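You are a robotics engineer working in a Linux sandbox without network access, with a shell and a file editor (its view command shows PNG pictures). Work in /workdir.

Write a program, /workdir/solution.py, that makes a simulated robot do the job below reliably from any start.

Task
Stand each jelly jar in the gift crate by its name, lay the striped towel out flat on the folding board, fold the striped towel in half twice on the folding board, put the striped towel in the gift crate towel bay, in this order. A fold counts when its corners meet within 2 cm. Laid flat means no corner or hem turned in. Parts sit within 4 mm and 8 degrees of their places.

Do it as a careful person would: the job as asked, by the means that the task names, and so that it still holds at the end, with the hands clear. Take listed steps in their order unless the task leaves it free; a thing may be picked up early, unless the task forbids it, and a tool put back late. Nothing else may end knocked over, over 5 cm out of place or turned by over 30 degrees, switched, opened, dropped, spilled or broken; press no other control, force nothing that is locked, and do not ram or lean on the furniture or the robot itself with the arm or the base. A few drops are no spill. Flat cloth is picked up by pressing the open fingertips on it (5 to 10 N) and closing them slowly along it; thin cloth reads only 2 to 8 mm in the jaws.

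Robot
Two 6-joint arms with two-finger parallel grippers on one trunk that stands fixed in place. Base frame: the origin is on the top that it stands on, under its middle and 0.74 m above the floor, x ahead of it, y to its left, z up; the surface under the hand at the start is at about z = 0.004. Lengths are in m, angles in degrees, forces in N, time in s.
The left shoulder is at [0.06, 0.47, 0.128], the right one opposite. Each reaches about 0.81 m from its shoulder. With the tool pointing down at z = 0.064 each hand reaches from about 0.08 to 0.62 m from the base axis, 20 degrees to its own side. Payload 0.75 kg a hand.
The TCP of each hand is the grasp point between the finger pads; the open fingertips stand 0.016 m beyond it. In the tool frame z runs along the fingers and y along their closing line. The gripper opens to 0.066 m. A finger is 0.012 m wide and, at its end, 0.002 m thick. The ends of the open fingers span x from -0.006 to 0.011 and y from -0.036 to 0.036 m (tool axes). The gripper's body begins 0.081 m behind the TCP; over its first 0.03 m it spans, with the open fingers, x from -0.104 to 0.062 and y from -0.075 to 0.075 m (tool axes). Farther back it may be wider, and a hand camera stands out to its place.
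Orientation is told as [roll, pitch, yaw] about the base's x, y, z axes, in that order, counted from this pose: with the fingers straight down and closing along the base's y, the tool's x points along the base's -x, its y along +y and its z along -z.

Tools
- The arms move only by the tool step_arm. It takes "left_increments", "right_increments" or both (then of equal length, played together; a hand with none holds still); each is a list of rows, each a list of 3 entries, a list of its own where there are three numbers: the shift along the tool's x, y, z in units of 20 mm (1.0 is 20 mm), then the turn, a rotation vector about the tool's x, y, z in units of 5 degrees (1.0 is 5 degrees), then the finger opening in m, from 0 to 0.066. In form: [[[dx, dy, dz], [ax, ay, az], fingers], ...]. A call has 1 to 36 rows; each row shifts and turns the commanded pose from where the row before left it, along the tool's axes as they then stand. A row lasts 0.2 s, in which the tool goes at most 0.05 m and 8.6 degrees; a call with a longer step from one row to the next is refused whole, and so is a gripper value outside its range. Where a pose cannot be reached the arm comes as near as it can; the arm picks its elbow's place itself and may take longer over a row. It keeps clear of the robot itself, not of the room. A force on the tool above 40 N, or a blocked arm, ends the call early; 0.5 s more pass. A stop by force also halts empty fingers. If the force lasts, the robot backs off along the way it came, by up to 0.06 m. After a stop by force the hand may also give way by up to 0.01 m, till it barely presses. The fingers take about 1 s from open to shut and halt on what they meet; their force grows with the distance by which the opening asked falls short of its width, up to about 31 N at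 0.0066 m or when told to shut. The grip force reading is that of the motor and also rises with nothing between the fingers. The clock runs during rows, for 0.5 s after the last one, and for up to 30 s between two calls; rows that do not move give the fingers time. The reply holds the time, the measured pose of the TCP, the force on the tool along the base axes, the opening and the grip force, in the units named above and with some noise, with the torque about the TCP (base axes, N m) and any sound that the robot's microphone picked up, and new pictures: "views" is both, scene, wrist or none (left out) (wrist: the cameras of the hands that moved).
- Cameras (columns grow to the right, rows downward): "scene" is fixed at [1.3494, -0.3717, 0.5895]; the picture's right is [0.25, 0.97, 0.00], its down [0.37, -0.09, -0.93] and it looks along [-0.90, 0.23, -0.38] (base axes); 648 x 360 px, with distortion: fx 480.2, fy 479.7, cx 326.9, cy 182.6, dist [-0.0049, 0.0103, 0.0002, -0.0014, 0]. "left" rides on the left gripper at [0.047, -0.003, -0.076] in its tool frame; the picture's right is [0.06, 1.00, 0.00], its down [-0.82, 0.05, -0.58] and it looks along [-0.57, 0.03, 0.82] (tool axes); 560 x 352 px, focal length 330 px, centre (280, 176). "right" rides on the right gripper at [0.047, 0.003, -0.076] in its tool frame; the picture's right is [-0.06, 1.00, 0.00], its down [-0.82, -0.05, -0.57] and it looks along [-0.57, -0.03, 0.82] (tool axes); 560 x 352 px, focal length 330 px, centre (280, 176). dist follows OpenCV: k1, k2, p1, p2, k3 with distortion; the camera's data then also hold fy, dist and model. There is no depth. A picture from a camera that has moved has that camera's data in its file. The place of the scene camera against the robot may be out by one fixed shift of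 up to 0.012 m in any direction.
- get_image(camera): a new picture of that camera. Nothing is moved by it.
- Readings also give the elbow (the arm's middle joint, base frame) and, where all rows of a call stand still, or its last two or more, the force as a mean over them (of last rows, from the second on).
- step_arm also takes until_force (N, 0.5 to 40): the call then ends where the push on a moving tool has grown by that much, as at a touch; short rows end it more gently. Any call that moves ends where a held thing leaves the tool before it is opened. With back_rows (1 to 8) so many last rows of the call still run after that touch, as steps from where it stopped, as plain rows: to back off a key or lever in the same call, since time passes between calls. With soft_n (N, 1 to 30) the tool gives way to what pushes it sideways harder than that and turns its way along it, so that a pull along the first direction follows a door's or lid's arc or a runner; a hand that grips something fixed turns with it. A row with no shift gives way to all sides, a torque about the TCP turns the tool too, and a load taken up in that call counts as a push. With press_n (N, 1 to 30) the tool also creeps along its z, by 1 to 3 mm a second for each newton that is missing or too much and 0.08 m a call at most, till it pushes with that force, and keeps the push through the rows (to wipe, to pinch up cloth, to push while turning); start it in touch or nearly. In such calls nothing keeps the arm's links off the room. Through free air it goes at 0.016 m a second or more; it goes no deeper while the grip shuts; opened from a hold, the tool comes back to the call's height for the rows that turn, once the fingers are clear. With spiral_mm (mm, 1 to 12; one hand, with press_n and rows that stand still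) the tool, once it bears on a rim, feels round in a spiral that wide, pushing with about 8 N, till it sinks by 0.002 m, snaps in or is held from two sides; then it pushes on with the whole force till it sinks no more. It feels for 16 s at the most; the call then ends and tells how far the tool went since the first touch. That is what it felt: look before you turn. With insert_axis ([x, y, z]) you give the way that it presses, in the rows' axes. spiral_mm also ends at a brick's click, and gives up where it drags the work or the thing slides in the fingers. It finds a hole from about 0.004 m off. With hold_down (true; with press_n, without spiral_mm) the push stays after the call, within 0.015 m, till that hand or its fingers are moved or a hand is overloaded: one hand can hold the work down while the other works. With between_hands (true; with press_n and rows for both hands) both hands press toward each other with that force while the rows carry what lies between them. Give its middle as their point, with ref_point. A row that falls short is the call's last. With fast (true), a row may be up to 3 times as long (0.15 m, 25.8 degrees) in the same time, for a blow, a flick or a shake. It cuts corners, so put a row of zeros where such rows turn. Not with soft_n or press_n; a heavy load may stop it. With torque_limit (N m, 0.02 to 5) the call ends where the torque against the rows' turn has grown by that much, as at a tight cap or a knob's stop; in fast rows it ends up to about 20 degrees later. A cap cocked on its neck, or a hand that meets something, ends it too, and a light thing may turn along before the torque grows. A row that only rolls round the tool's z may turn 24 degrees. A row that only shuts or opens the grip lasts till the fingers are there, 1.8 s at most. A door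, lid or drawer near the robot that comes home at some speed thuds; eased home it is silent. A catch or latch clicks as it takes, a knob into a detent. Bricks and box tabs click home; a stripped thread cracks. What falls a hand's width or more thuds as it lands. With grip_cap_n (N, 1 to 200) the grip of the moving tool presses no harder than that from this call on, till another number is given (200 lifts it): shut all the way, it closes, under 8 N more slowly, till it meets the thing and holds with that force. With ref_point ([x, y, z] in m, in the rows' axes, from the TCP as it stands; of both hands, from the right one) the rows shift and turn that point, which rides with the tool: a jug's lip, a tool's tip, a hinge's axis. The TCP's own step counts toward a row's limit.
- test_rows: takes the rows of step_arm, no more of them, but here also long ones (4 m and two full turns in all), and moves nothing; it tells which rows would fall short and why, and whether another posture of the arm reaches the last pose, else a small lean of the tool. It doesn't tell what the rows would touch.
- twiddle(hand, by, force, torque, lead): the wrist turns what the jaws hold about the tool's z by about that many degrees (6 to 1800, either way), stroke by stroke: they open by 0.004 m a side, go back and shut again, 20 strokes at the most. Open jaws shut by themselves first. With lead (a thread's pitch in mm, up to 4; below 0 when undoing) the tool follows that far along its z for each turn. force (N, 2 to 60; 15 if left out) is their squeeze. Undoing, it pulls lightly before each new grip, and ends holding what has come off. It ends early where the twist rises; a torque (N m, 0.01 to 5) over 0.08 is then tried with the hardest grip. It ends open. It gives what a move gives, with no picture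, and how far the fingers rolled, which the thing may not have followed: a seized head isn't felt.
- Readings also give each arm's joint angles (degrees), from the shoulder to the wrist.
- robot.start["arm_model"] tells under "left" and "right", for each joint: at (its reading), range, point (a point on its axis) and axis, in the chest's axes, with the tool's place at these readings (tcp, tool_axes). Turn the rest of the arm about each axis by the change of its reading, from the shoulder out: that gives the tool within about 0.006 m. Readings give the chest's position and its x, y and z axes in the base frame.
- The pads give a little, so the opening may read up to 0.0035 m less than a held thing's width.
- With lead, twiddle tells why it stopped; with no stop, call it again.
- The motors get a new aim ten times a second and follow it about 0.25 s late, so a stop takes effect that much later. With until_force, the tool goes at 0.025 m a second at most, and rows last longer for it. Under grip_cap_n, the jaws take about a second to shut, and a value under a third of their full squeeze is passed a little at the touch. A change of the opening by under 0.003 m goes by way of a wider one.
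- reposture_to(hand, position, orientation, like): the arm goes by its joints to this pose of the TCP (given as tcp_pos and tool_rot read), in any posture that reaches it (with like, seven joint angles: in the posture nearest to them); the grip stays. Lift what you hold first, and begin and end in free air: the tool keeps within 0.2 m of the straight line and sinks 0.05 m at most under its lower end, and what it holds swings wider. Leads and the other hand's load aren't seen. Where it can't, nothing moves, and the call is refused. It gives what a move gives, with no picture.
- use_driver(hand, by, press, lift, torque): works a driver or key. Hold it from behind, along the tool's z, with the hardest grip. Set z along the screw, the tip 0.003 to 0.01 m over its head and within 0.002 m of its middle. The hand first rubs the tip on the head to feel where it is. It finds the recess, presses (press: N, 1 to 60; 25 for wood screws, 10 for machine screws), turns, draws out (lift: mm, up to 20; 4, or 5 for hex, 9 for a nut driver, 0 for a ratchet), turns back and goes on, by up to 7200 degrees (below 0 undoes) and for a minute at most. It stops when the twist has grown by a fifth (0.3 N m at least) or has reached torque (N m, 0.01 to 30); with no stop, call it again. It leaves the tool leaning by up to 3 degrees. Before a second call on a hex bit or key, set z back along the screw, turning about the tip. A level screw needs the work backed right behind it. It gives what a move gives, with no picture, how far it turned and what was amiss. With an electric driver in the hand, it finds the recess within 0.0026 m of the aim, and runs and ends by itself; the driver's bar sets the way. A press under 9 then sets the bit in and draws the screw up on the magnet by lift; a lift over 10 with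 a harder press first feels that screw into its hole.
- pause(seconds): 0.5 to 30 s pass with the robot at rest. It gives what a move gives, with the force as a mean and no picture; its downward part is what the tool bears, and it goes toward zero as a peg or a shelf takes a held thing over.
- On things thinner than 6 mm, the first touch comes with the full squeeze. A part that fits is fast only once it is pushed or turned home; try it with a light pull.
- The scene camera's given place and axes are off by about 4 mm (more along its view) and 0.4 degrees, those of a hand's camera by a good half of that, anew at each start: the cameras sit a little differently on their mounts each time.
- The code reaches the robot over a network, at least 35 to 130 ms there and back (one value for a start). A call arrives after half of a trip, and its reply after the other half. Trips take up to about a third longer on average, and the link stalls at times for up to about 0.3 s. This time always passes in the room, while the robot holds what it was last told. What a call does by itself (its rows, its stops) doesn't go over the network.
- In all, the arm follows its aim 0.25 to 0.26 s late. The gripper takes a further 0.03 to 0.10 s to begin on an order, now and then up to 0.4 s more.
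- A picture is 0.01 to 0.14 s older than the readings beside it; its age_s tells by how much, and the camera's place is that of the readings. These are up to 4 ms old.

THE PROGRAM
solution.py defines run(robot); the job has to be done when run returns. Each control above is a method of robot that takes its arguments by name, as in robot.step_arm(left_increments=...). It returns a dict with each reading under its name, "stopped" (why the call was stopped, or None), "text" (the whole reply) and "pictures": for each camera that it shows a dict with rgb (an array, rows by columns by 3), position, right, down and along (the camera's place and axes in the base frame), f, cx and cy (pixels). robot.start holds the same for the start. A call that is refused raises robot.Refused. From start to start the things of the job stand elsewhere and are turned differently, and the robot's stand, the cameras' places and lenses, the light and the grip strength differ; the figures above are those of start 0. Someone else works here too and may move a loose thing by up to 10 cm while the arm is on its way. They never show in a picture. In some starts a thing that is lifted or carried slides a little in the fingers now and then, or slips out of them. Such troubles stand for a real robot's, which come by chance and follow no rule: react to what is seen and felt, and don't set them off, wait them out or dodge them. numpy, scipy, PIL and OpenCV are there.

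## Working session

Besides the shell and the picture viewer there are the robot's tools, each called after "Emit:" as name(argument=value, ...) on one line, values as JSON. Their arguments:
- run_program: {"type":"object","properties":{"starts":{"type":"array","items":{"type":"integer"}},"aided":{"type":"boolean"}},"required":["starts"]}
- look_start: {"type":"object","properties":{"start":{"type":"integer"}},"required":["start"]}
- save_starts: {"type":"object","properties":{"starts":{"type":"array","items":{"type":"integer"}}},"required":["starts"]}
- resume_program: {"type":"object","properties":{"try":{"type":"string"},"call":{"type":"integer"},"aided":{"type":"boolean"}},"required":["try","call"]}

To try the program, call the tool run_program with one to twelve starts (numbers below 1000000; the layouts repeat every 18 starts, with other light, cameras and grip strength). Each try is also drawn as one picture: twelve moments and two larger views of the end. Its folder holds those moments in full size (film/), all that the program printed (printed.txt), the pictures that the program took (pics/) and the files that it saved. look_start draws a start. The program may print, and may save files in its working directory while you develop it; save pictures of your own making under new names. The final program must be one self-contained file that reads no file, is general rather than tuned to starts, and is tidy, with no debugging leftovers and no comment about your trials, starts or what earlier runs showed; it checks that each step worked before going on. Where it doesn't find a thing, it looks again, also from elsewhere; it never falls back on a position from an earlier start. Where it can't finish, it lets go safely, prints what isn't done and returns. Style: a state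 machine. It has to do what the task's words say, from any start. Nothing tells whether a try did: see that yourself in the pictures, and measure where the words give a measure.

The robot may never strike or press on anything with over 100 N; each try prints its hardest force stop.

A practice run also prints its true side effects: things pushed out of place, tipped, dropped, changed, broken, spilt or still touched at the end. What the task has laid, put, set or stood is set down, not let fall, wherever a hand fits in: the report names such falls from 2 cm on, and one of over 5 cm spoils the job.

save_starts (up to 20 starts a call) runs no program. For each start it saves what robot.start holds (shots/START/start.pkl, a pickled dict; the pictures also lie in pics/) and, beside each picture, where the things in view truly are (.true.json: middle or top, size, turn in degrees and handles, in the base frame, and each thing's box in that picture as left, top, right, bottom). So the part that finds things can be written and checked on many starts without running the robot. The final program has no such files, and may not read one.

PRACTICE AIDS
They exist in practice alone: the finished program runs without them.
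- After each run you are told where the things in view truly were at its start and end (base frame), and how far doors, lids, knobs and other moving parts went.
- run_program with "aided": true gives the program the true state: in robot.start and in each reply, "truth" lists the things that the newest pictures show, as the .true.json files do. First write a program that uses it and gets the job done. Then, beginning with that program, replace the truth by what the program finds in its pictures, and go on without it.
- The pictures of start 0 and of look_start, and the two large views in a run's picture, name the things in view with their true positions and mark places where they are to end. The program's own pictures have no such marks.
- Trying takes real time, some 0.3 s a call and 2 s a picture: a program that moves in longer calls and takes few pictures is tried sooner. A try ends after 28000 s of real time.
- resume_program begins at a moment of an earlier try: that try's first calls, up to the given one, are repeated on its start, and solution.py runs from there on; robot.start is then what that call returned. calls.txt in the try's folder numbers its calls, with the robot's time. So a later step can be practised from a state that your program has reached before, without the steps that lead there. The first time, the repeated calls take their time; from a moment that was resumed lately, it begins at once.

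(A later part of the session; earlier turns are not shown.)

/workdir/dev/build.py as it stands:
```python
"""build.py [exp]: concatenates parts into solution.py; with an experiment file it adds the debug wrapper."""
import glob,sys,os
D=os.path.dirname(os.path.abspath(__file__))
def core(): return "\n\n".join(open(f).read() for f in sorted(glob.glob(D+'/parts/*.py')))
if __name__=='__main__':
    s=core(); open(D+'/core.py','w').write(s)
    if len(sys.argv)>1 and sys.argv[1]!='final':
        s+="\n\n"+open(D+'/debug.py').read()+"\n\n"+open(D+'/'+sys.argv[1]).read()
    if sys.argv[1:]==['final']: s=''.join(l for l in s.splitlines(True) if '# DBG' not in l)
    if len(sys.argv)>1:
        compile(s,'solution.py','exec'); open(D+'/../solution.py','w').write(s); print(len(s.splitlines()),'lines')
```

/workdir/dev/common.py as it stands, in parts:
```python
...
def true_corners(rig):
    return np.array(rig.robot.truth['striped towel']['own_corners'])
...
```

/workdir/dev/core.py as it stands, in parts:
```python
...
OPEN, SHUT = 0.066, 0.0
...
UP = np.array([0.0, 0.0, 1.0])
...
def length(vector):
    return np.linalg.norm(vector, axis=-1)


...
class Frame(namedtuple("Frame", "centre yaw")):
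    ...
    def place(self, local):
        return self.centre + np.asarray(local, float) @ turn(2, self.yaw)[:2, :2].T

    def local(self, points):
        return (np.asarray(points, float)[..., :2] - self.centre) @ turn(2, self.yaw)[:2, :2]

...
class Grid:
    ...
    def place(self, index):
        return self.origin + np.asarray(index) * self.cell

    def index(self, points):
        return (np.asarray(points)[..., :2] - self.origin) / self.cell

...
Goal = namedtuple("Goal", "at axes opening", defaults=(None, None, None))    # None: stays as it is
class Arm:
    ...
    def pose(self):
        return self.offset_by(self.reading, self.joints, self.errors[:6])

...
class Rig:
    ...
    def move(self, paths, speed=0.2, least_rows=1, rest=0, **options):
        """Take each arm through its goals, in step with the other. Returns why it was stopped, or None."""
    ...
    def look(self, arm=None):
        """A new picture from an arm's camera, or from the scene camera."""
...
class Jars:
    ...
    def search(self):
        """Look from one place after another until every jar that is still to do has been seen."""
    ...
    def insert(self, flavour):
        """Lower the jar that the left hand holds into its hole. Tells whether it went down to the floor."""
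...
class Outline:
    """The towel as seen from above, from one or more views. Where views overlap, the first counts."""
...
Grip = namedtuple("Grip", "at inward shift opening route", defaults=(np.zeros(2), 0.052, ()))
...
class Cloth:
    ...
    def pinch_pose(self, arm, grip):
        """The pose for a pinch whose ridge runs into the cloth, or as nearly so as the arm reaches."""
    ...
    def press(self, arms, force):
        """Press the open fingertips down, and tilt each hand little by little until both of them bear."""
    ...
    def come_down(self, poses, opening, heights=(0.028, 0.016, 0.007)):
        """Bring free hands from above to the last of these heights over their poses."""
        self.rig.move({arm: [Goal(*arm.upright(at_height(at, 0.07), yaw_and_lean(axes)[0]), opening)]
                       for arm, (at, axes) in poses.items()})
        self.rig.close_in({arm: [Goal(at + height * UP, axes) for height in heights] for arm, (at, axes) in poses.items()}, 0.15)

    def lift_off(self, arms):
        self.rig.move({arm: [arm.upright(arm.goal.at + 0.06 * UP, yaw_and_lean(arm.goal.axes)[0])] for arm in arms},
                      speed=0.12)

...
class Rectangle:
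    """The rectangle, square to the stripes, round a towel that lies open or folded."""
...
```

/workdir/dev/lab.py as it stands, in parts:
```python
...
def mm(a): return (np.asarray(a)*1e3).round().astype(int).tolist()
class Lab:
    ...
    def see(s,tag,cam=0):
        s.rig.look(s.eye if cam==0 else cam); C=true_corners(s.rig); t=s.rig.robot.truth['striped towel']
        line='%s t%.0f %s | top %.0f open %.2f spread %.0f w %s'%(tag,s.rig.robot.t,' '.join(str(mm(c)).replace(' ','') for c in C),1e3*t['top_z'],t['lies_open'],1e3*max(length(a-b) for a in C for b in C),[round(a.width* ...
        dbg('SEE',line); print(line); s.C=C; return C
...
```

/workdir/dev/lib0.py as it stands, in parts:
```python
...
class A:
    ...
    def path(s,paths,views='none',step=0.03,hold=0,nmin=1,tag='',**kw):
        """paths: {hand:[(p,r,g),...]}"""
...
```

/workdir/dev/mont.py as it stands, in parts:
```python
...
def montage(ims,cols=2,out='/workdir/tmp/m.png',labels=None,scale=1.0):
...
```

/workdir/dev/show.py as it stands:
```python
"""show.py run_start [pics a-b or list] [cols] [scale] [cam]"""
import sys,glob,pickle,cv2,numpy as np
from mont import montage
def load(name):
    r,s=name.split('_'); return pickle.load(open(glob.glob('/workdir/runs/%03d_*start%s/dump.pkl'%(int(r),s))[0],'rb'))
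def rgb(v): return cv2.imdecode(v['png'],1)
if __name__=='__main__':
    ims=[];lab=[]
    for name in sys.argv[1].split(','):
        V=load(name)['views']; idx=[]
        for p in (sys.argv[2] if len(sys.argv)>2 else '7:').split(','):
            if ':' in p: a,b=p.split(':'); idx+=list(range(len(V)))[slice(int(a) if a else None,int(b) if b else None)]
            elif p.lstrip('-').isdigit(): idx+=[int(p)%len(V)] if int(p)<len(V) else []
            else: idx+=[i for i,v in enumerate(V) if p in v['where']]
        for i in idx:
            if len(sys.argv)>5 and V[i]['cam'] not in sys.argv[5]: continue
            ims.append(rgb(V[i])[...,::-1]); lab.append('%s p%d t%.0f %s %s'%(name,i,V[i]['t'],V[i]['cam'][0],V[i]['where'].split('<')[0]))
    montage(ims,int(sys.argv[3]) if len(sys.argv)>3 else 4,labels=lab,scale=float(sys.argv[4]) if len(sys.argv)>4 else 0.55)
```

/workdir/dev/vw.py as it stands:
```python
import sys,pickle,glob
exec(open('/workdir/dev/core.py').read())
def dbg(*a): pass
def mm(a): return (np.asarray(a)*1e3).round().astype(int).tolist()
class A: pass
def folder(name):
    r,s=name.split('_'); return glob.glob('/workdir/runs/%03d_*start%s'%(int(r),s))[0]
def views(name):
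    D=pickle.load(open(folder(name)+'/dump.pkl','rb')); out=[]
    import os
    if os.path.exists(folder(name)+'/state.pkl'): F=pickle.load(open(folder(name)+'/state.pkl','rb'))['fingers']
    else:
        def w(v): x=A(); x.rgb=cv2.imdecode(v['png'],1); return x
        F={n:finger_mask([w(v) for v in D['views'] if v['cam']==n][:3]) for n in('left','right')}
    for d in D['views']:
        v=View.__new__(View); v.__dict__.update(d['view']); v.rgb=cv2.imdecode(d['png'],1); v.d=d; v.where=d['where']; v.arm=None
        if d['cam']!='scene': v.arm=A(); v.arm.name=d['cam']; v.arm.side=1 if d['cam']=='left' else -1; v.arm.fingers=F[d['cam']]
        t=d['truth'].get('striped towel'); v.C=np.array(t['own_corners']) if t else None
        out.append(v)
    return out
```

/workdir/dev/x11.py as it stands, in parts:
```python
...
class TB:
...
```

View /workdir/tmp/m.png

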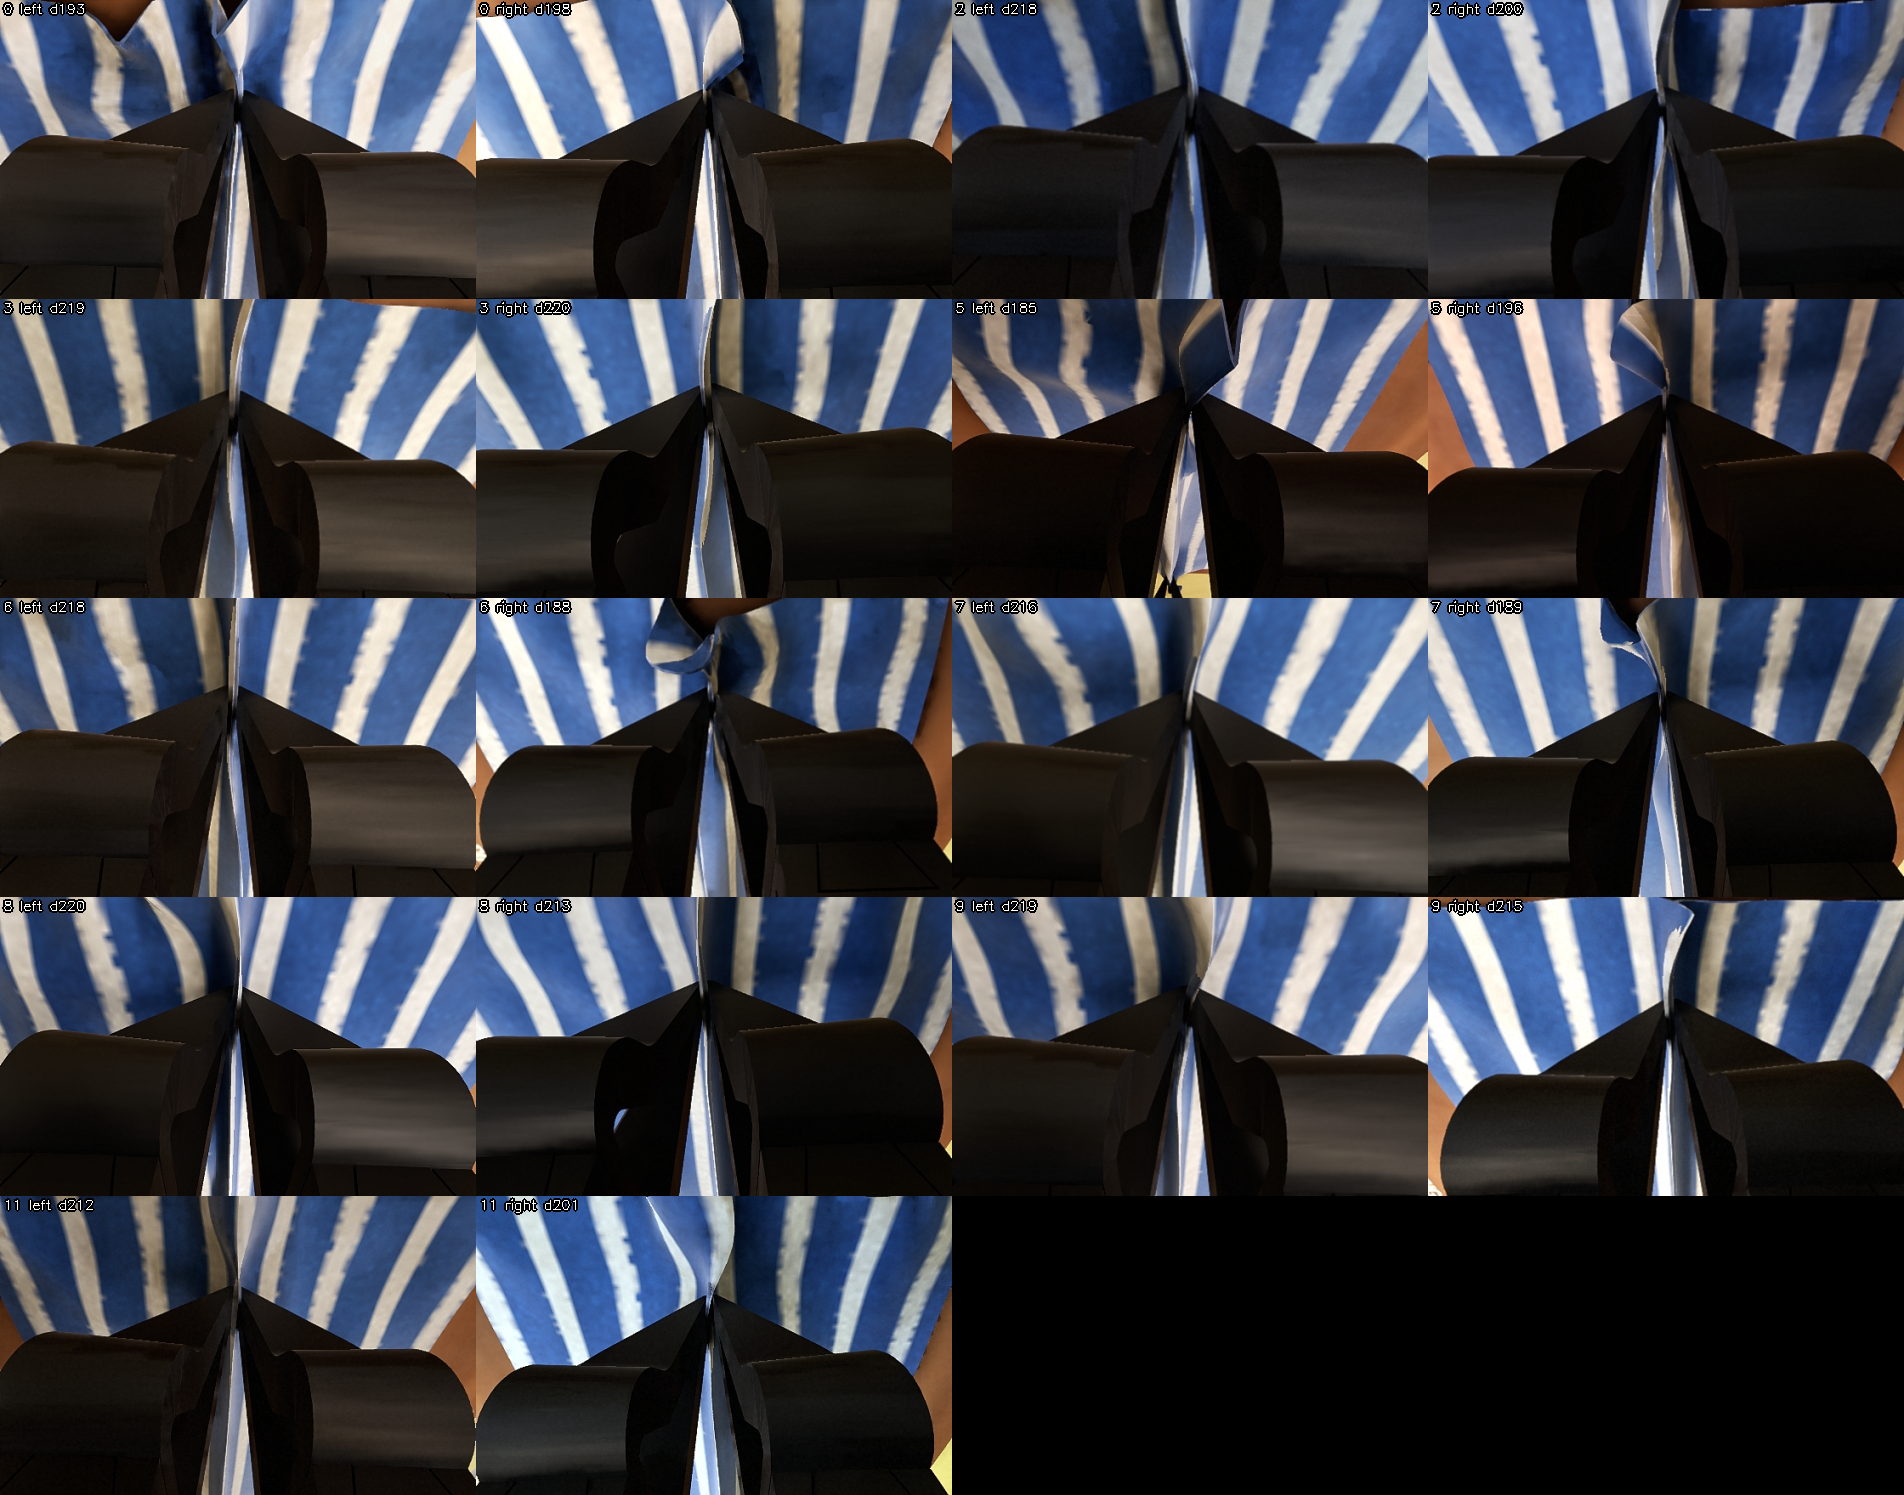

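```bash
cd /workdir/dev; cat >> x11.py <<'E'
def probe2(s,L):
    rig,cloth=s.rig,s.cloth; arms=rig.arms
    for opening,force,span,mid_,up in L:
        rig.look(); s.C=true_corners(rig); box=TB(s.C); C0=s.C
        grips={a:Grip(box.frame.place([0,a.side*span]),-a.side*box.along,opening=opening) for a in arms}
        poses={a:cloth.pinch_pose(a,g) for a,g in grips.items()}
        cloth.come_down(poses,opening); cloth.press(arms,force); off=[mm(a.pose.at-poses[a].at) for a in arms]
        def dist():
            rig.look(); C=true_corners(rig); o=np.argsort(-C[:,1]); out=[]
            for a,k in zip(arms,(o[:2],o[2:])):
                d=np.sort((C[k]-a.pose.at)[:,:2]@box.across); out.append('%.0f(%+.0f)'%(1e3*(d[1]-d[0]),1e3*(d[1]+d[0])))
            return ' '.join(out)
        t=dist()
        if mid_:
            rig.move({a:[Goal(opening=mid_)] for a in arms},least_rows=6,rest=1,press_n=force); t+=' | '+dist()
            rig.move({a:[Goal(a.pose.at+up*UP,poses[a].axes)] for a in arms}); rig.move({a:[Goal(opening=SHUT)] for a in arms},least_rows=2,rest=2)
        else: rig.move({a:[Goal(opening=SHUT)] for a in arms},least_rows=8,rest=2,press_n=force)
        t+=' | '+dist(); rig.look(s.L); rig.look(s.R); print((opening,force,span,mid_,up),off,t,[a.width for a in arms])
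        rig.move({a:[Goal()] for a in arms},least_rows=3,press_n=6)
        rig.move({a:[Goal(opening=0.05)] for a in arms},least_rows=7,rest=1,press_n=6)
        cloth.lift_off(arms)
    s.see('end',None)
E
echo "probe2(s,[(0.056,10,0.135,0.02,0.002),(0.056,10,0.16,0.02,0.002),(0.05,10,0.15,0.014,0.002),(0.062,10,0.15,0.026,0.002),(0.056,7,0.145,0.022,0.002),(0.056,10,0.16,0,0)])" > queue.txt; python build.py x11.py
```

```text
2129 lines
```

Emit:
resume_program(try="022_start11", call=196, aided=true)

```text
start 11: the program ran to its end; ended at 420 s after 112 calls; force stops 0; side effects: none; picture: runs/062_start11/film.png
truly, at the start (base frame, m): cherry jelly jar middle [0.015, 0.235, 0.032], turned 152.0 degrees; peach jelly jar middle [0.153, 0.11, 0.032], turned -51.0 degrees; grape jelly jar middle [0.081, 0.314, 0.032], turned 58.0 degrees; mint jelly jar middle [0.139, 0.228, 0.032], turned 98.0 degrees; striped towel middle [0.398, -0.468, 0.018], its own corners [[0.317, -0.56, 0.001], [0.326, -0.5, 0.001], [0.388, -0.358, 0.004], [0.419, -0.487, 0.025]], 28% lying open; folding board top [0.31, -0.145, 0.004], turned 90.0 degrees; gift crate towel bay top [0.345, 0.192, 0.006], turned 90.0 degrees; gift crate middle [0.345, 0.24, 0.021], turned 90.0 degrees
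truly, at the end (base frame, m): peach jelly jar middle [0.315, 0.355, 0.038], turned -14.0 degrees; grape jelly jar middle [0.377, 0.355, 0.038], turned 111.0 degrees; mint jelly jar middle [0.439, 0.353, 0.038], turned 130.0 degrees; striped towel middle [0.304, -0.125, 0.008], its own corners [[0.191, 0.053, 0.005], [0.423, 0.043, 0.005], [0.398, -0.308, 0.006], [0.199, -0.296, 0.005]], 86% lying open; folding board top [0.31, -0.145, 0.004], turned 90.0 degrees; gift crate middle [0.345, 0.24, 0.021], turned 90.0 degrees
probe2(s,[(0.056,10,0.135,0.02,0.002),(0.056,10,0.16,0.02,0.002),(0.05,10,0.15,0.014,0.002),(0.062,10,0.15,0.026,0.002),(0.056,7,0.145,0.022,0.002),(0.056,10,0.16,0,0)])
(0.056, 10, 0.135, 0.02, 0.002) [[0, -3, 1], [1, 0, 0]] 246(-7) 251(-0) | 209(-6) 211(+1) | 200(-8) 217(-14) [0.0092, 0.0027]
(0.056, 10, 0.16, 0.02, 0.002) [[2, -2, 1], [1, 1, 0]] 242(-2) 248(-2) | 208(+0) 212(-5) | 201(-4) 184(-24) [0.0095, 0.0102]
(0.05, 10, 0.15, 0.014, 0.002) [[1, -2, 2], [1, 3, 0]] 241(-2) 229(-1) | 210(-5) 189(+21) | 192(+2) 177(+25) [0.0024, 0.0085]
(0.062, 10, 0.15, 0.026, 0.002) [[6, -1, 1], [4, 1, 0]] 236(-7) 222(+0) | 208(-16) 190(-5) | 180(+8) 169(-2) [0.0031, 0.0037]
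(0.056, 7, 0.145, 0.022, 0.002) [[2, -1, 1], [0, 1, 0]] 224(-3) 213(+0) | 210(-24) 179(-1) | 205(-12) 163(+0) [0.0027, 0.0031]
(0.056, 10, 0.16, 0, 0) [[2, -2, 1], [1, 1, 1]] 240(-5) 211(-2) | 203(-9) 161(-8) [0.0102, 0.0071]
end t420 [191,53,5] [423,43,5] [398,-308,6] [199,-296,5] | top 38 open 0.86 spread 416 w []
real 602 19:41:15
```

```bash
cd /workdir/dev; python show.py 62_11 '0:' 4 0.8 'leftright'; cat parts/60_spread.py
```

```text
# ---------------------------------------------------------------- spreading the towel

def edge_grip(way):
    """How to grip a corner so as to gather the start of its edge that leads about this way."""
    def grip(tip):
        edges = [toward(heading(tip.long_edge) + angle) for angle in (0, 90, 180, 270)]
        along = max(edges, key=lambda edge: edge @ way)
        return corner_grip(tip, along if tip.flaw < 35 and along @ way > 0.85 else way)
    return grip


class Rectangle:
    """The rectangle, square to the stripes, round a towel that lies open or folded."""

    def __init__(self, outline):
        yaw = wrap(outline.stripes(outline.points.mean(axis=0), 0.3)[0] - 90, 180)
        low, high = np.percentile(Frame(np.zeros(2), yaw).local(outline.points), [0.2, 99.8], axis=0)
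        self.frame, self.size = Frame(Frame(np.zeros(2), yaw).place((low + high) / 2), yaw), high - low
        self.corners = self.frame.corners(self.size / 2)        # from near right round to near left
        self.across, self.along = toward(yaw), toward(yaw + 90)
        tips = outline.tips()
        self.tips = [min(tips, key=lambda tip: length(tip.at - corner)) for corner in self.corners]
        self.gaps = np.array([length(tip.at - corner) for tip, corner in zip(self.tips, self.corners)])
        points, true_edge = outline.border()
        self.border = self.frame.local(points)
        self.dents = (self.size / 2 - abs(self.border)).min(axis=1)
        self.share, self.whole = outline.area / TOWEL.prod(), true_edge.mean() > 0.97

    def is_flat(self):
        """Whether it is the whole towel, with no corner or hem turned in."""
        return (self.whole and self.share > 0.955 and max(self.gaps.max(), self.dents.max()) < 0.012
                and (abs(self.size - TOWEL) < 0.01).all())

    def worse_side(self):
        """1 if the far long edge is the more turned in, -1 if the near one."""
        return np.sign(self.border[self.dents.argmax(), 0])

    def margin(self, frame, half):
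        """How far it stays inside another rectangle."""
        return (half - abs(frame.local(self.corners))).min()


class Spreader:
    """Gets the towel from a heap to flat, one handling at a time.

    However the towel hangs, its lowest point is a corner, and hung from that one it is the opposite corner.
    Held by those two and laid down it makes a triangle, which shows a third one. Held by a long edge it
    hangs, and lies, flat.
    """

    DIAGONAL = length(TOWEL)
    TIP_GRIP = 0.045        # of each edge, gathered by a pinch across a corner

    def __init__(self, cloth):
        self.cloth, self.rig, self.board = cloth, cloth.rig, cloth.board
        self.tried = []     # places of the tips that gave no hold
        self.draws = 0      # since it was last laid down
        self.relays = 0     # since it was last hung up
        self.place = Frame(self.board.place([np.clip(0.28 - self.board.centre[0], -0.012, 0), 0.008]), self.board.yaw)

    def hang(self, tip):
        """Lift the towel by this tip with the right hand. Returns how far it hangs down, or None."""
        cloth, right = self.cloth, self.rig.right
        if not cloth.take({right: (tip, tip_grip)}):
            self.tried.append(tip.at)
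            return None
        self.tried, self.relays, inward = [], 0, heading(tip.inward)
        easy = min((90, -90), key=lambda way: abs(wrap(way - inward)))
        if not cloth.carry({right: [(*right.goal.at[:2], 0.12, inward), (0.3, -0.4, 0.33, inward), (0.29, -0.42, 0.455, easy)]}):
            cloth.put_down([right])
            return None
        self.rig.go(right, Goal(), rest=3)
        return np.clip(Hanging(self.rig.look(), [right.pose.at]).length, 0.26, 0.39)

    def hand_over(self, hang):
        """Brush the hanging towel over the board so that its lowest tip trails, and take that with the left hand."""
        cloth, (left, right) = self.cloth, self.rig.arms
        x, y = 0.23, min(self.board.centre[1] + 0.19, 0.03)
        run = 0.27 + 0.65 * (hang - 0.25)
        path = [(0.0, max(hang + 0.03, 0.4)), (0.0, hang + 0.02), (0.12, hang - 0.035), (0.25, hang - 0.15), (run, 0.08)]
        if cloth.carry({right: [(x, y - gone, z, 90) for gone, z in path]}):
            self.rig.go(right, Goal(None, tool_axes(yaw_and_lean(right.goal.axes)[0], 25, 90)))
            expected = np.array([x, y - 0.07])
            for _ in range(2):
                tips = cloth.overview(expected, left, 0.28, (-90,), -10).tips()
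                tips = [tip for tip in tips if length(tip.at - expected) < 0.13 and tip.inward[1] < -0.3
                        and tip.at[1] > y - run + 0.17 and cloth.pinch_pose(left, tip_grip(tip))]
                if tips and cloth.take({left: (max(tips, key=lambda tip: tip.at[1] - tip.flaw / 4000), tip_grip)}):
                    return cloth.holds(right)
        return False

    def lay(self, holds, sense, depth, end):
        """Lay what hangs `depth` below both hands toward +x (1) or -x (-1), till the hands are at x = `end`.

        `holds` gives each hand's y and the heading of its ridge.
        """
        start = 0.145 if sense > 0 else min(end + depth + 0.08, 0.48)
        here = np.mean([arm.goal.at[0] for arm in holds])
        rise = [(here, max(0.12, self.rig.left.goal.at[2])), ((here + start) / 2, depth + 0.05), (start, depth + 0.04)]
        descent = [(start + 0.04 * (end - start), depth + 0.02), (start + 0.3 * (end - start), depth - 0.025),
                   (end - sense * 0.025, 0.035), (end, 0.013)]
        for path in (rise, descent):
            held = self.cloth.carry({arm: [(x, y, z, ridge) for x, z in path] for arm, (y, ridge) in holds.items()})
            if not held:
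                return False
            self.rig.settle(list(holds), 0.003, 1)
            self.rig.look()  # DBG
        return True

    def open_diagonal(self):
        """Lay the towel as a triangle, trade the right corner for the long edge's other end, and lay it flat."""
        cloth, (left, right) = self.cloth, self.rig.arms
        end, span = self.board.centre[1] + 0.165, self.DIAGONAL - 0.08
        if not cloth.carry({left: [(0.28, end, z, -90) for z in (0.14, 0.28)],
                            right: [(0.28, end - 0.21, z, 90) for z in (0.14, 0.28)]}):
            return False
        cloth.carry({right: [(0.28, end - 0.25, 0.28, 90)]}, 0.1)
        taut = self.rig.go(right, cloth.held(right, np.array([0.28, end - span, 0.28]), 90), until_force=12)
        holds = {left: (end, -90), right: (right.goal.at[1] + (0.015 if taut else 0), 90)}
        dbg('STRETCH', taut, end - holds[right][0], left.width, right.width)  # DBG
        # The flap whose long edge leads from the left hand has to come to lie on top.
        sense = -1 if Hanging(self.rig.look(), [left.pose.at, right.pose.at]).stripes > 0 else 1
        x = 0.19 if sense < 0 else 0.41
        if not self.lay(holds, sense, 0.21, x) or end - holds[right][0] < span - 0.06:
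            return False
        cloth.release([right])
        expected = np.array([x - sense * 0.19, end - 0.25])
        for _ in range(2):
            tips = cloth.overview(np.array([0.3, end - 0.24]), distance=0.4).tips()
            tips = [tip for tip in tips if length(tip.at - expected) < 0.1]
            apex = min(tips, key=lambda tip: tip.flaw + 500 * length(tip.at - expected), default=None)
            dbg('APEX', sense, expected, apex)  # DBG
            if apex is None:
                break
            if cloth.take({right: (apex, edge_grip(toward(heading(left.goal.at[:2] - apex.at) - 90 * sense)))}):
                return self.lay_flat(-sense, by_tip=True)
        return False

    def lay_flat(self, sense, by_tip=False):
        """Lay the towel by the long edge that the hands hold, somewhat beyond its place.

        Sliding it back from there draws out the hem, which tends to come down turned under.
        """
        cloth, (left, right) = self.cloth, self.rig.arms
        x, y = self.place.centre
        holds = {arm: (y + arm.side * (TOWEL[1] / 2 - 0.018), -90 * arm.side) for arm in (left, right)}
        if by_tip:
            holds[left] = (y + TOWEL[1] / 2 - self.TIP_GRIP, -90 - 35 * sense)
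        depth = TOWEL[0] - (self.TIP_GRIP if by_tip else cloth.GATHERED)
        if not self.lay(holds, sense, depth, max(x + sense * (depth - TOWEL[0] / 2 + 0.085), 0.135)):
            return False
        cloth.release([left, right])
        self.draws = 0
        return True

    def draw(self, box, side, beyond):
        """Draw the open towel by the corners of one long edge, and them apart, to so far beyond its place."""
        left, right = self.rig.arms
        tips = dict(zip((right, left), (box.tips[1], box.tips[2]) if side > 0 else (box.tips[0], box.tips[3])))
        spots = {arm: box.frame.local(tip.at) - [side * 0.018, arm.side * 0.02] for arm, tip in tips.items()}
        end = side * (box.size[0] / 2 + beyond - 0.012)
        targets = {arm: self.place.place([end, spot[1] + arm.side * 0.012]) for arm, spot in spots.items()}
        nearest = np.array([0.125, -np.inf])     # to the pole
        self.draws += 1
        return self.cloth.drag({arm: box.frame.place(spot) for arm, spot in spots.items()},
                               {arm: np.maximum(target, nearest) for arm, target in targets.items()})

    def smooth(self, box):
        """Take a turned-in edge out past the board's rim, which combs it open as the towel is drawn back."""
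        astray = self.place.local(box.frame.centre)[0]
        if abs(astray) > 0.02 if box.is_flat() else box.worse_side() * astray > 0.035:
            return self.draw(box, -np.sign(astray), 0.0)
        return self.draw(box, box.worse_side(), 0.065)

    def doubt(self, tip):
        return tip.flaw + 60 * sum(length(tip.at - at) < 0.03 for at in self.tried)

    def open_edge(self, tips):
        """The best pair of corners that show a whole long edge across the board, with the sense to lay it in."""
        left, right = self.rig.arms
        choices = []
        for a in tips:
            for b in tips:
                along = unit(a.at - b.at)
                across = toward(heading(along) - 90) * np.sign(a.inward @ toward(heading(along) - 90))
                fits = (0.28 < length(a.at - b.at) < 0.38 and along[1] > 0.6 and b.inward @ across > 0.2
                        and a.long_edge @ along < -0.8 and b.long_edge @ along > 0.8)
                wanted = {left: (a, edge_grip(across)), right: (b, edge_grip(across))}
                if fits and all(self.cloth.pinch_pose(arm, grip(tip)) for arm, (tip, grip) in wanted.items()):
                    choices.append((self.doubt(a) + self.doubt(b), wanted, -int(np.sign(across[0]))))
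        return min((choice for choice in choices if choice[0] < 110), key=lambda choice: choice[0], default=[None] * 3)[1:]

    def handle(self, outline):
        """Do the most useful thing to the towel as it lies. Returns its rectangle if it is flat on the board already."""
        cloth, (left, right) = self.cloth, self.rig.arms
        tips, share = outline.tips(), outline.area / TOWEL.prod()
        dbg('HANDLE', round(share, 2), [(t.at, round(t.flaw)) for t in tips])  # DBG
        if share > 0.72:
            box = Rectangle(outline)
            dbg('OPEN', box.frame, box.size, np.round(box.gaps, 3), 'dent %.3f' % box.dents.max(), box.worse_side(), box.whole, pairs(self.rig))  # DBG
            astray = length(box.corners - self.place.corners(box.size / 2)).max()
            room_beyond = BOARD_HALF[0] - self.board.local(box.corners)[:, 0].max()
            if box.is_flat() and astray < 0.03 and box.margin(self.board, BOARD_HALF) > 0.002 and room_beyond > 0.016:
                self.draws = self.relays = 0
                return box
            nearly = share > 0.82 and box.gaps.max() < 0.04 and self.draws < 3
            if (nearly or box.is_flat() and self.draws < 6) and abs(box.frame.yaw) < 25 and self.smooth(box):
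                return None
        wanted, sense = self.open_edge(tips if share > 0.62 and self.relays < 2 else [])
        if wanted:
            self.relays += 1
            if not cloth.take(wanted):
                self.tried += [tip.at for tip, _ in wanted.values()]
            elif not self.lay_flat(sense):
                cloth.put_down([left, right])
            return None
        tips = [tip for tip in tips if cloth.pinch_pose(right, tip_grip(tip))]
        if not tips:
            raise Trouble("no corner of the towel is in reach")
        middle = outline.points.mean(axis=0)
        hang = self.hang(min(tips, key=lambda tip: self.doubt(tip) - 500 * length(tip.at - middle)))
        dbg('HANG', hang)  # DBG
        if hang and not (self.hand_over(hang) and self.open_diagonal()):
            cloth.put_down([left, right])
        return None
```

View /workdir/tmp/m.png

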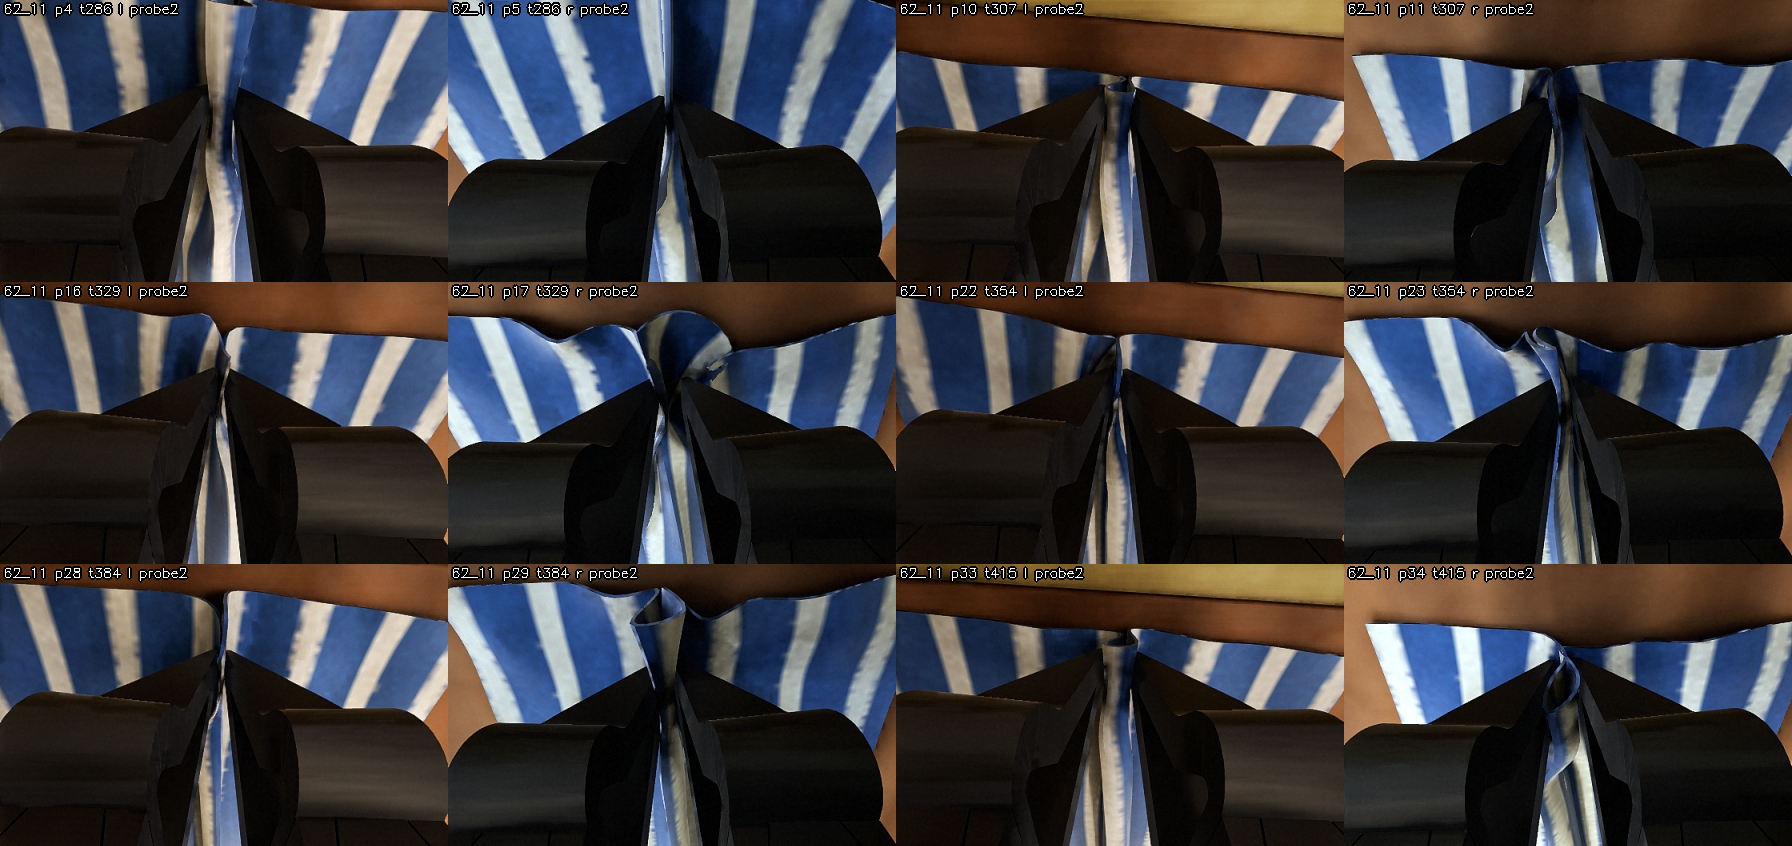

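```bash
cd /workdir/dev; cat > /tmp/m.py <<'E'
import sys; sys.path.insert(0,'/workdir/dev')
from vw import *
from mont import montage
import os,re
ims=[];lab=[]
for d in sorted(glob.glob('/workdir/runs/0[2-5]*')):
    m=re.search(r'(\d+)_start(\d+)',d); 
    if not m or int(m[1])<22 or not os.path.exists(d+'/dump.pkl'): continue
    name='%d_%s'%(int(m[1]),m[2]); V=views(name); last=None
    for i,v in enumerate(V):
        if v.arm is None or v.C is None or v.at[2]<0.25 or v.C[:,2].max()>0.03 or v.opening==0: continue
        C=v.C
        if not(length(C[0]-C[1])<0.06 and length(C[2]-C[3])<0.06 and length(C[0]-C[3])>0.3): continue
        if last is not None and abs(C-last).max()<0.003: continue
        o=Outline([v],C[:,:2].mean(0),z=0.008); b=Rectangle(o)
        if not b.whole: continue
        last=C; P=b.frame.local(o.points); Cl=b.frame.local(C[:,:2]); out=[]; side=np.sign(Cl[:,0].mean())
        ext=lambda q:np.ptp(np.percentile(q,[0.3,99.7]))
        L=ext(P[(side*P[:,0]>0.03)&(side*P[:,0]<0.05),1]); L2=ext(P[(side*P[:,0]<-0.03)&(side*P[:,0]>-0.05),1])
        for end in(1,-1):
            k=np.flatnonzero(end*Cl[:,1]>0); e=Cl[k[0]]-Cl[k[1]]
            W=[ext(P[(end*P[:,1]>b.size[1]/2-a-0.02)&(end*P[:,1]<b.size[1]/2-a),0]) for a in(0.02,0.05)]
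            out.append('e%s W%s'%(mm(abs(e)),mm(W)))
        print(name,i,*out,'L',mm([L,L2]),'size',mm(b.size),'dent',mm(b.dents.max()),'camz %.2f'%v.at[2])
        im=np.uint8(o.rgb); c=o.grid.index(b.frame.centre).astype(int); im=im.copy()
        for p in C: cv2.circle(im,tuple(int(x) for x in o.grid.index(p[:2])[::-1]),3,(255,0,0),-1)
        ims.append(im[max(c[0]-90,0):c[0]+90,max(c[1]-205,0):c[1]+205]); lab.append('%s %d'%(name,i))
montage(ims,4,labels=lab,scale=1.2)
E
python /tmp/m.py
```

```text
Traceback (most recent call last):
  File "/tmp/m.py", line 11, in <module>
    if v.arm is None or v.C is None or v.at[2]<0.25 or v.C[:,2].max()>0.03 or v.opening==0: continue
                                                                              ^^^^^^^^^
AttributeError: 'View' object has no attribute 'opening'
```

View /workdir/tmp/m.png

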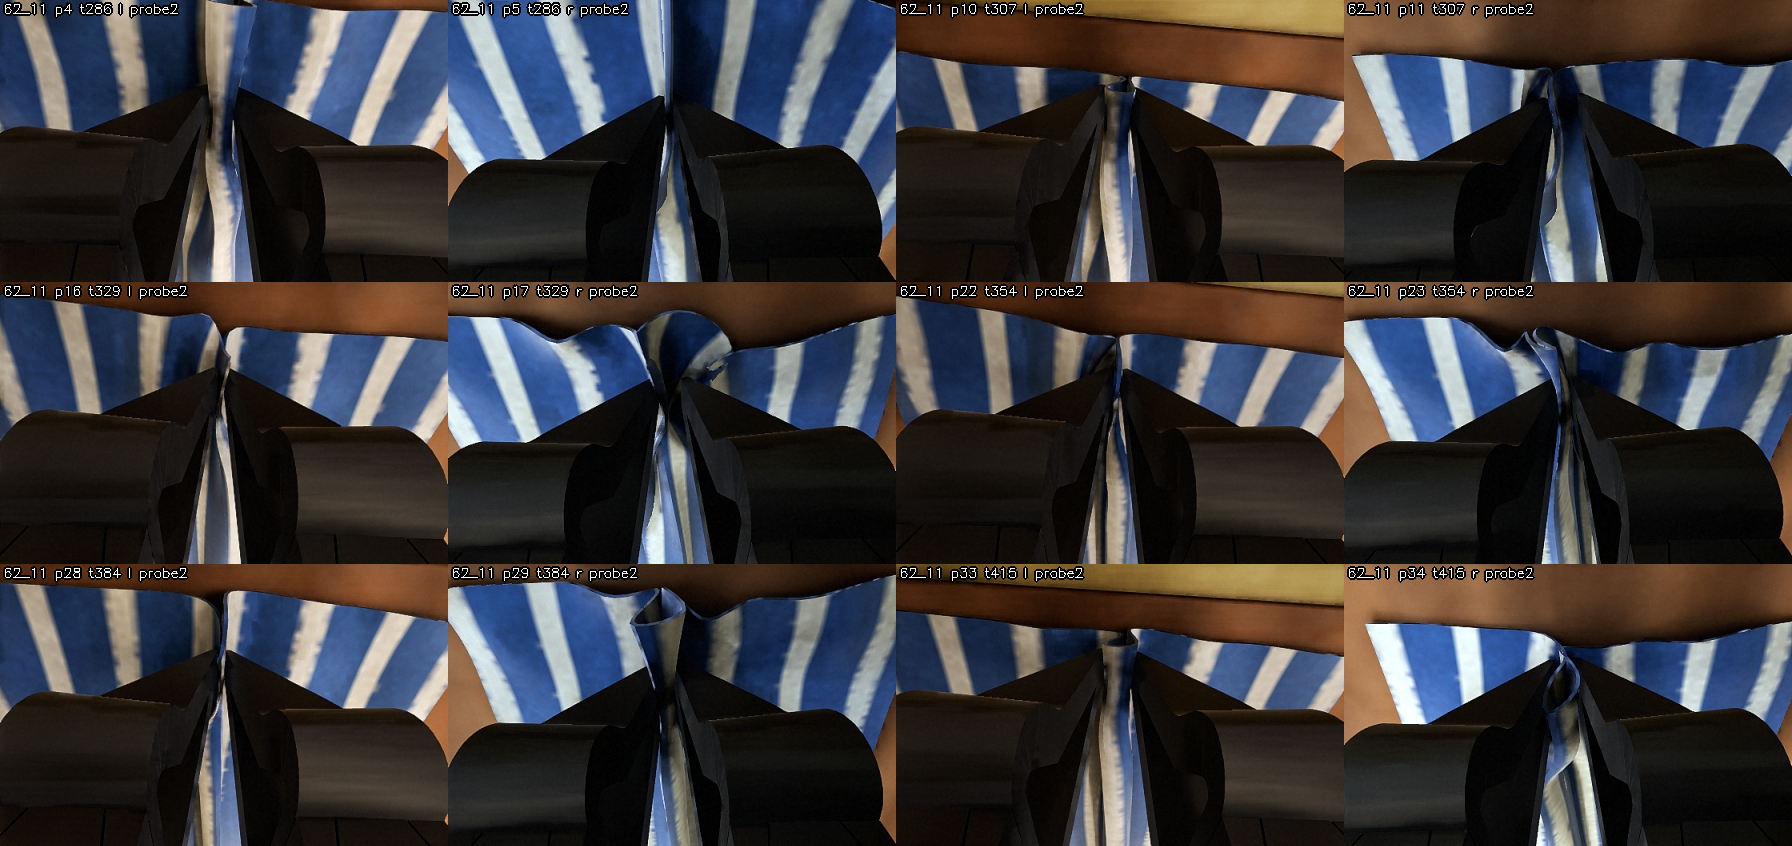

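```bash
cd /workdir/dev; sed -i "s/v=View.__new__(View); /v=View.__new__(View); v.opening=0.066; /" vw.py; python /tmp/m.py
```

```text
22_0 87 e[24, 20] W[129, 132] e[18, 19] W[128, 127] L [366, 350] size [141, 366] dent 18 camz 0.47
22_11 55 e[6, 9] W[126, 126] e[0, 9] W[125, 125] L [354, 354] size [126, 356] dent 4 camz 0.47
22_12 103 e[20, 18] W[128, 129] e[9, 2] W[127, 127] L [354, 352] size [130, 354] dent 5 camz 0.47
22_15 72 e[6, 8] W[129, 129] e[22, 6] W[133, 133] L [357, 355] size [146, 360] dent 20 camz 0.47
22_2 57 e[28, 21] W[127, 127] e[30, 9] W[133, 122] L [354, 350] size [134, 358] dent 14 camz 0.47
22_3 57 e[4, 3] W[126, 125] e[18, 17] W[125, 126] L [354, 351] size [129, 352] dent 5 camz 0.47
22_3 79 e[6, 19] W[68, 102] e[11, 29] W[109, 110] L [289, 264] size [142, 350] dent 57 camz 0.45
22_5 97 e[17, 2] W[127, 123] e[19, 2] W[124, 124] L [350, 353] size [126, 352] dent 5 camz 0.47
22_6 66 e[6, 4] W[129, 129] e[0, 14] W[128, 126] L [352, 345] size [132, 350] dent 10 camz 0.47
22_7 73 e[7, 9] W[129, 128] e[13, 12] W[123, 125] L [358, 353] size [137, 358] dent 15 camz 0.47
22_8 72 e[16, 4] W[127, 124] e[2, 2] W[124, 125] L [351, 351] size [130, 352] dent 9 camz 0.47
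22_9 77 e[1, 7] W[129, 129] e[0, 4] W[129, 130] L [356, 356] size [130, 357] dent 4 camz 0.47
31_11 7 e[1, 4] W[126, 126] e[15, 6] W[126, 126] L [345, 358] size [130, 354] dent 8 camz 0.40
32_11 9 e[40, 7] W[142, 141] e[1, 16] W[123, 126] L [348, 357] size [151, 357] dent 29 camz 0.42
33_11 9 e[56, 10] W[124, 120] e[21, 7] W[110, 110] L [352, 358] size [132, 357] dent 23 camz 0.42
46_11 13 e[8, 13] W[125, 125] e[16, 9] W[129, 130] L [352, 355] size [132, 357] dent 8 camz 0.43
47_11 15 e[0, 6] W[125, 126] e[19, 11] W[125, 126] L [358, 354] size [127, 357] dent 4 camz 0.41
48_11 15 e[5, 9] W[124, 125] e[10, 31] W[124, 127] L [353, 354] size [129, 355] dent 5 camz 0.42
49_11 18 e[6, 15] W[125, 125] e[16, 12] W[122, 124] L [353, 329] size [130, 353] dent 23 camz 0.41
51_11 16 e[32, 1] W[106, 107] e[26, 5] W[125, 124] L [348, 358] size [126, 357] dent 18 camz 0.42
51_11 17 e[33, 2] W[105, 108] e[25, 6] W[125, 125] L [347, 357] size [125, 356] dent 13 camz 0.41
52_11 16 e[4, 1] W[96, 96] e[19, 23] W[120, 106] L [354, 356] size [114, 359] dent 16 camz 0.42
52_11 17 e[4, 1] W[96, 96] e[18, 21] W[120, 107] L [353, 360] size [114, 359] dent 17 camz 0.42
53_11 0 e[6, 9] W[126, 126] e[0, 9] W[125, 124] L [354, 354] size [126, 355] dent 3 camz 0.43
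54_11 5 e[31, 20] W[135, 132] e[20, 23] W[122, 116] L [343, 352] size [141, 360] dent 23 camz 0.40
54_11 10 e[19, 11] W[129, 127] e[18, 25] W[119, 124] L [353, 356] size [133, 358] dent 20 camz 0.41
54_11 15 e[19, 10] W[130, 126] e[17, 25] W[122, 127] L [348, 355] size [136, 356] dent 20 camz 0.41
```

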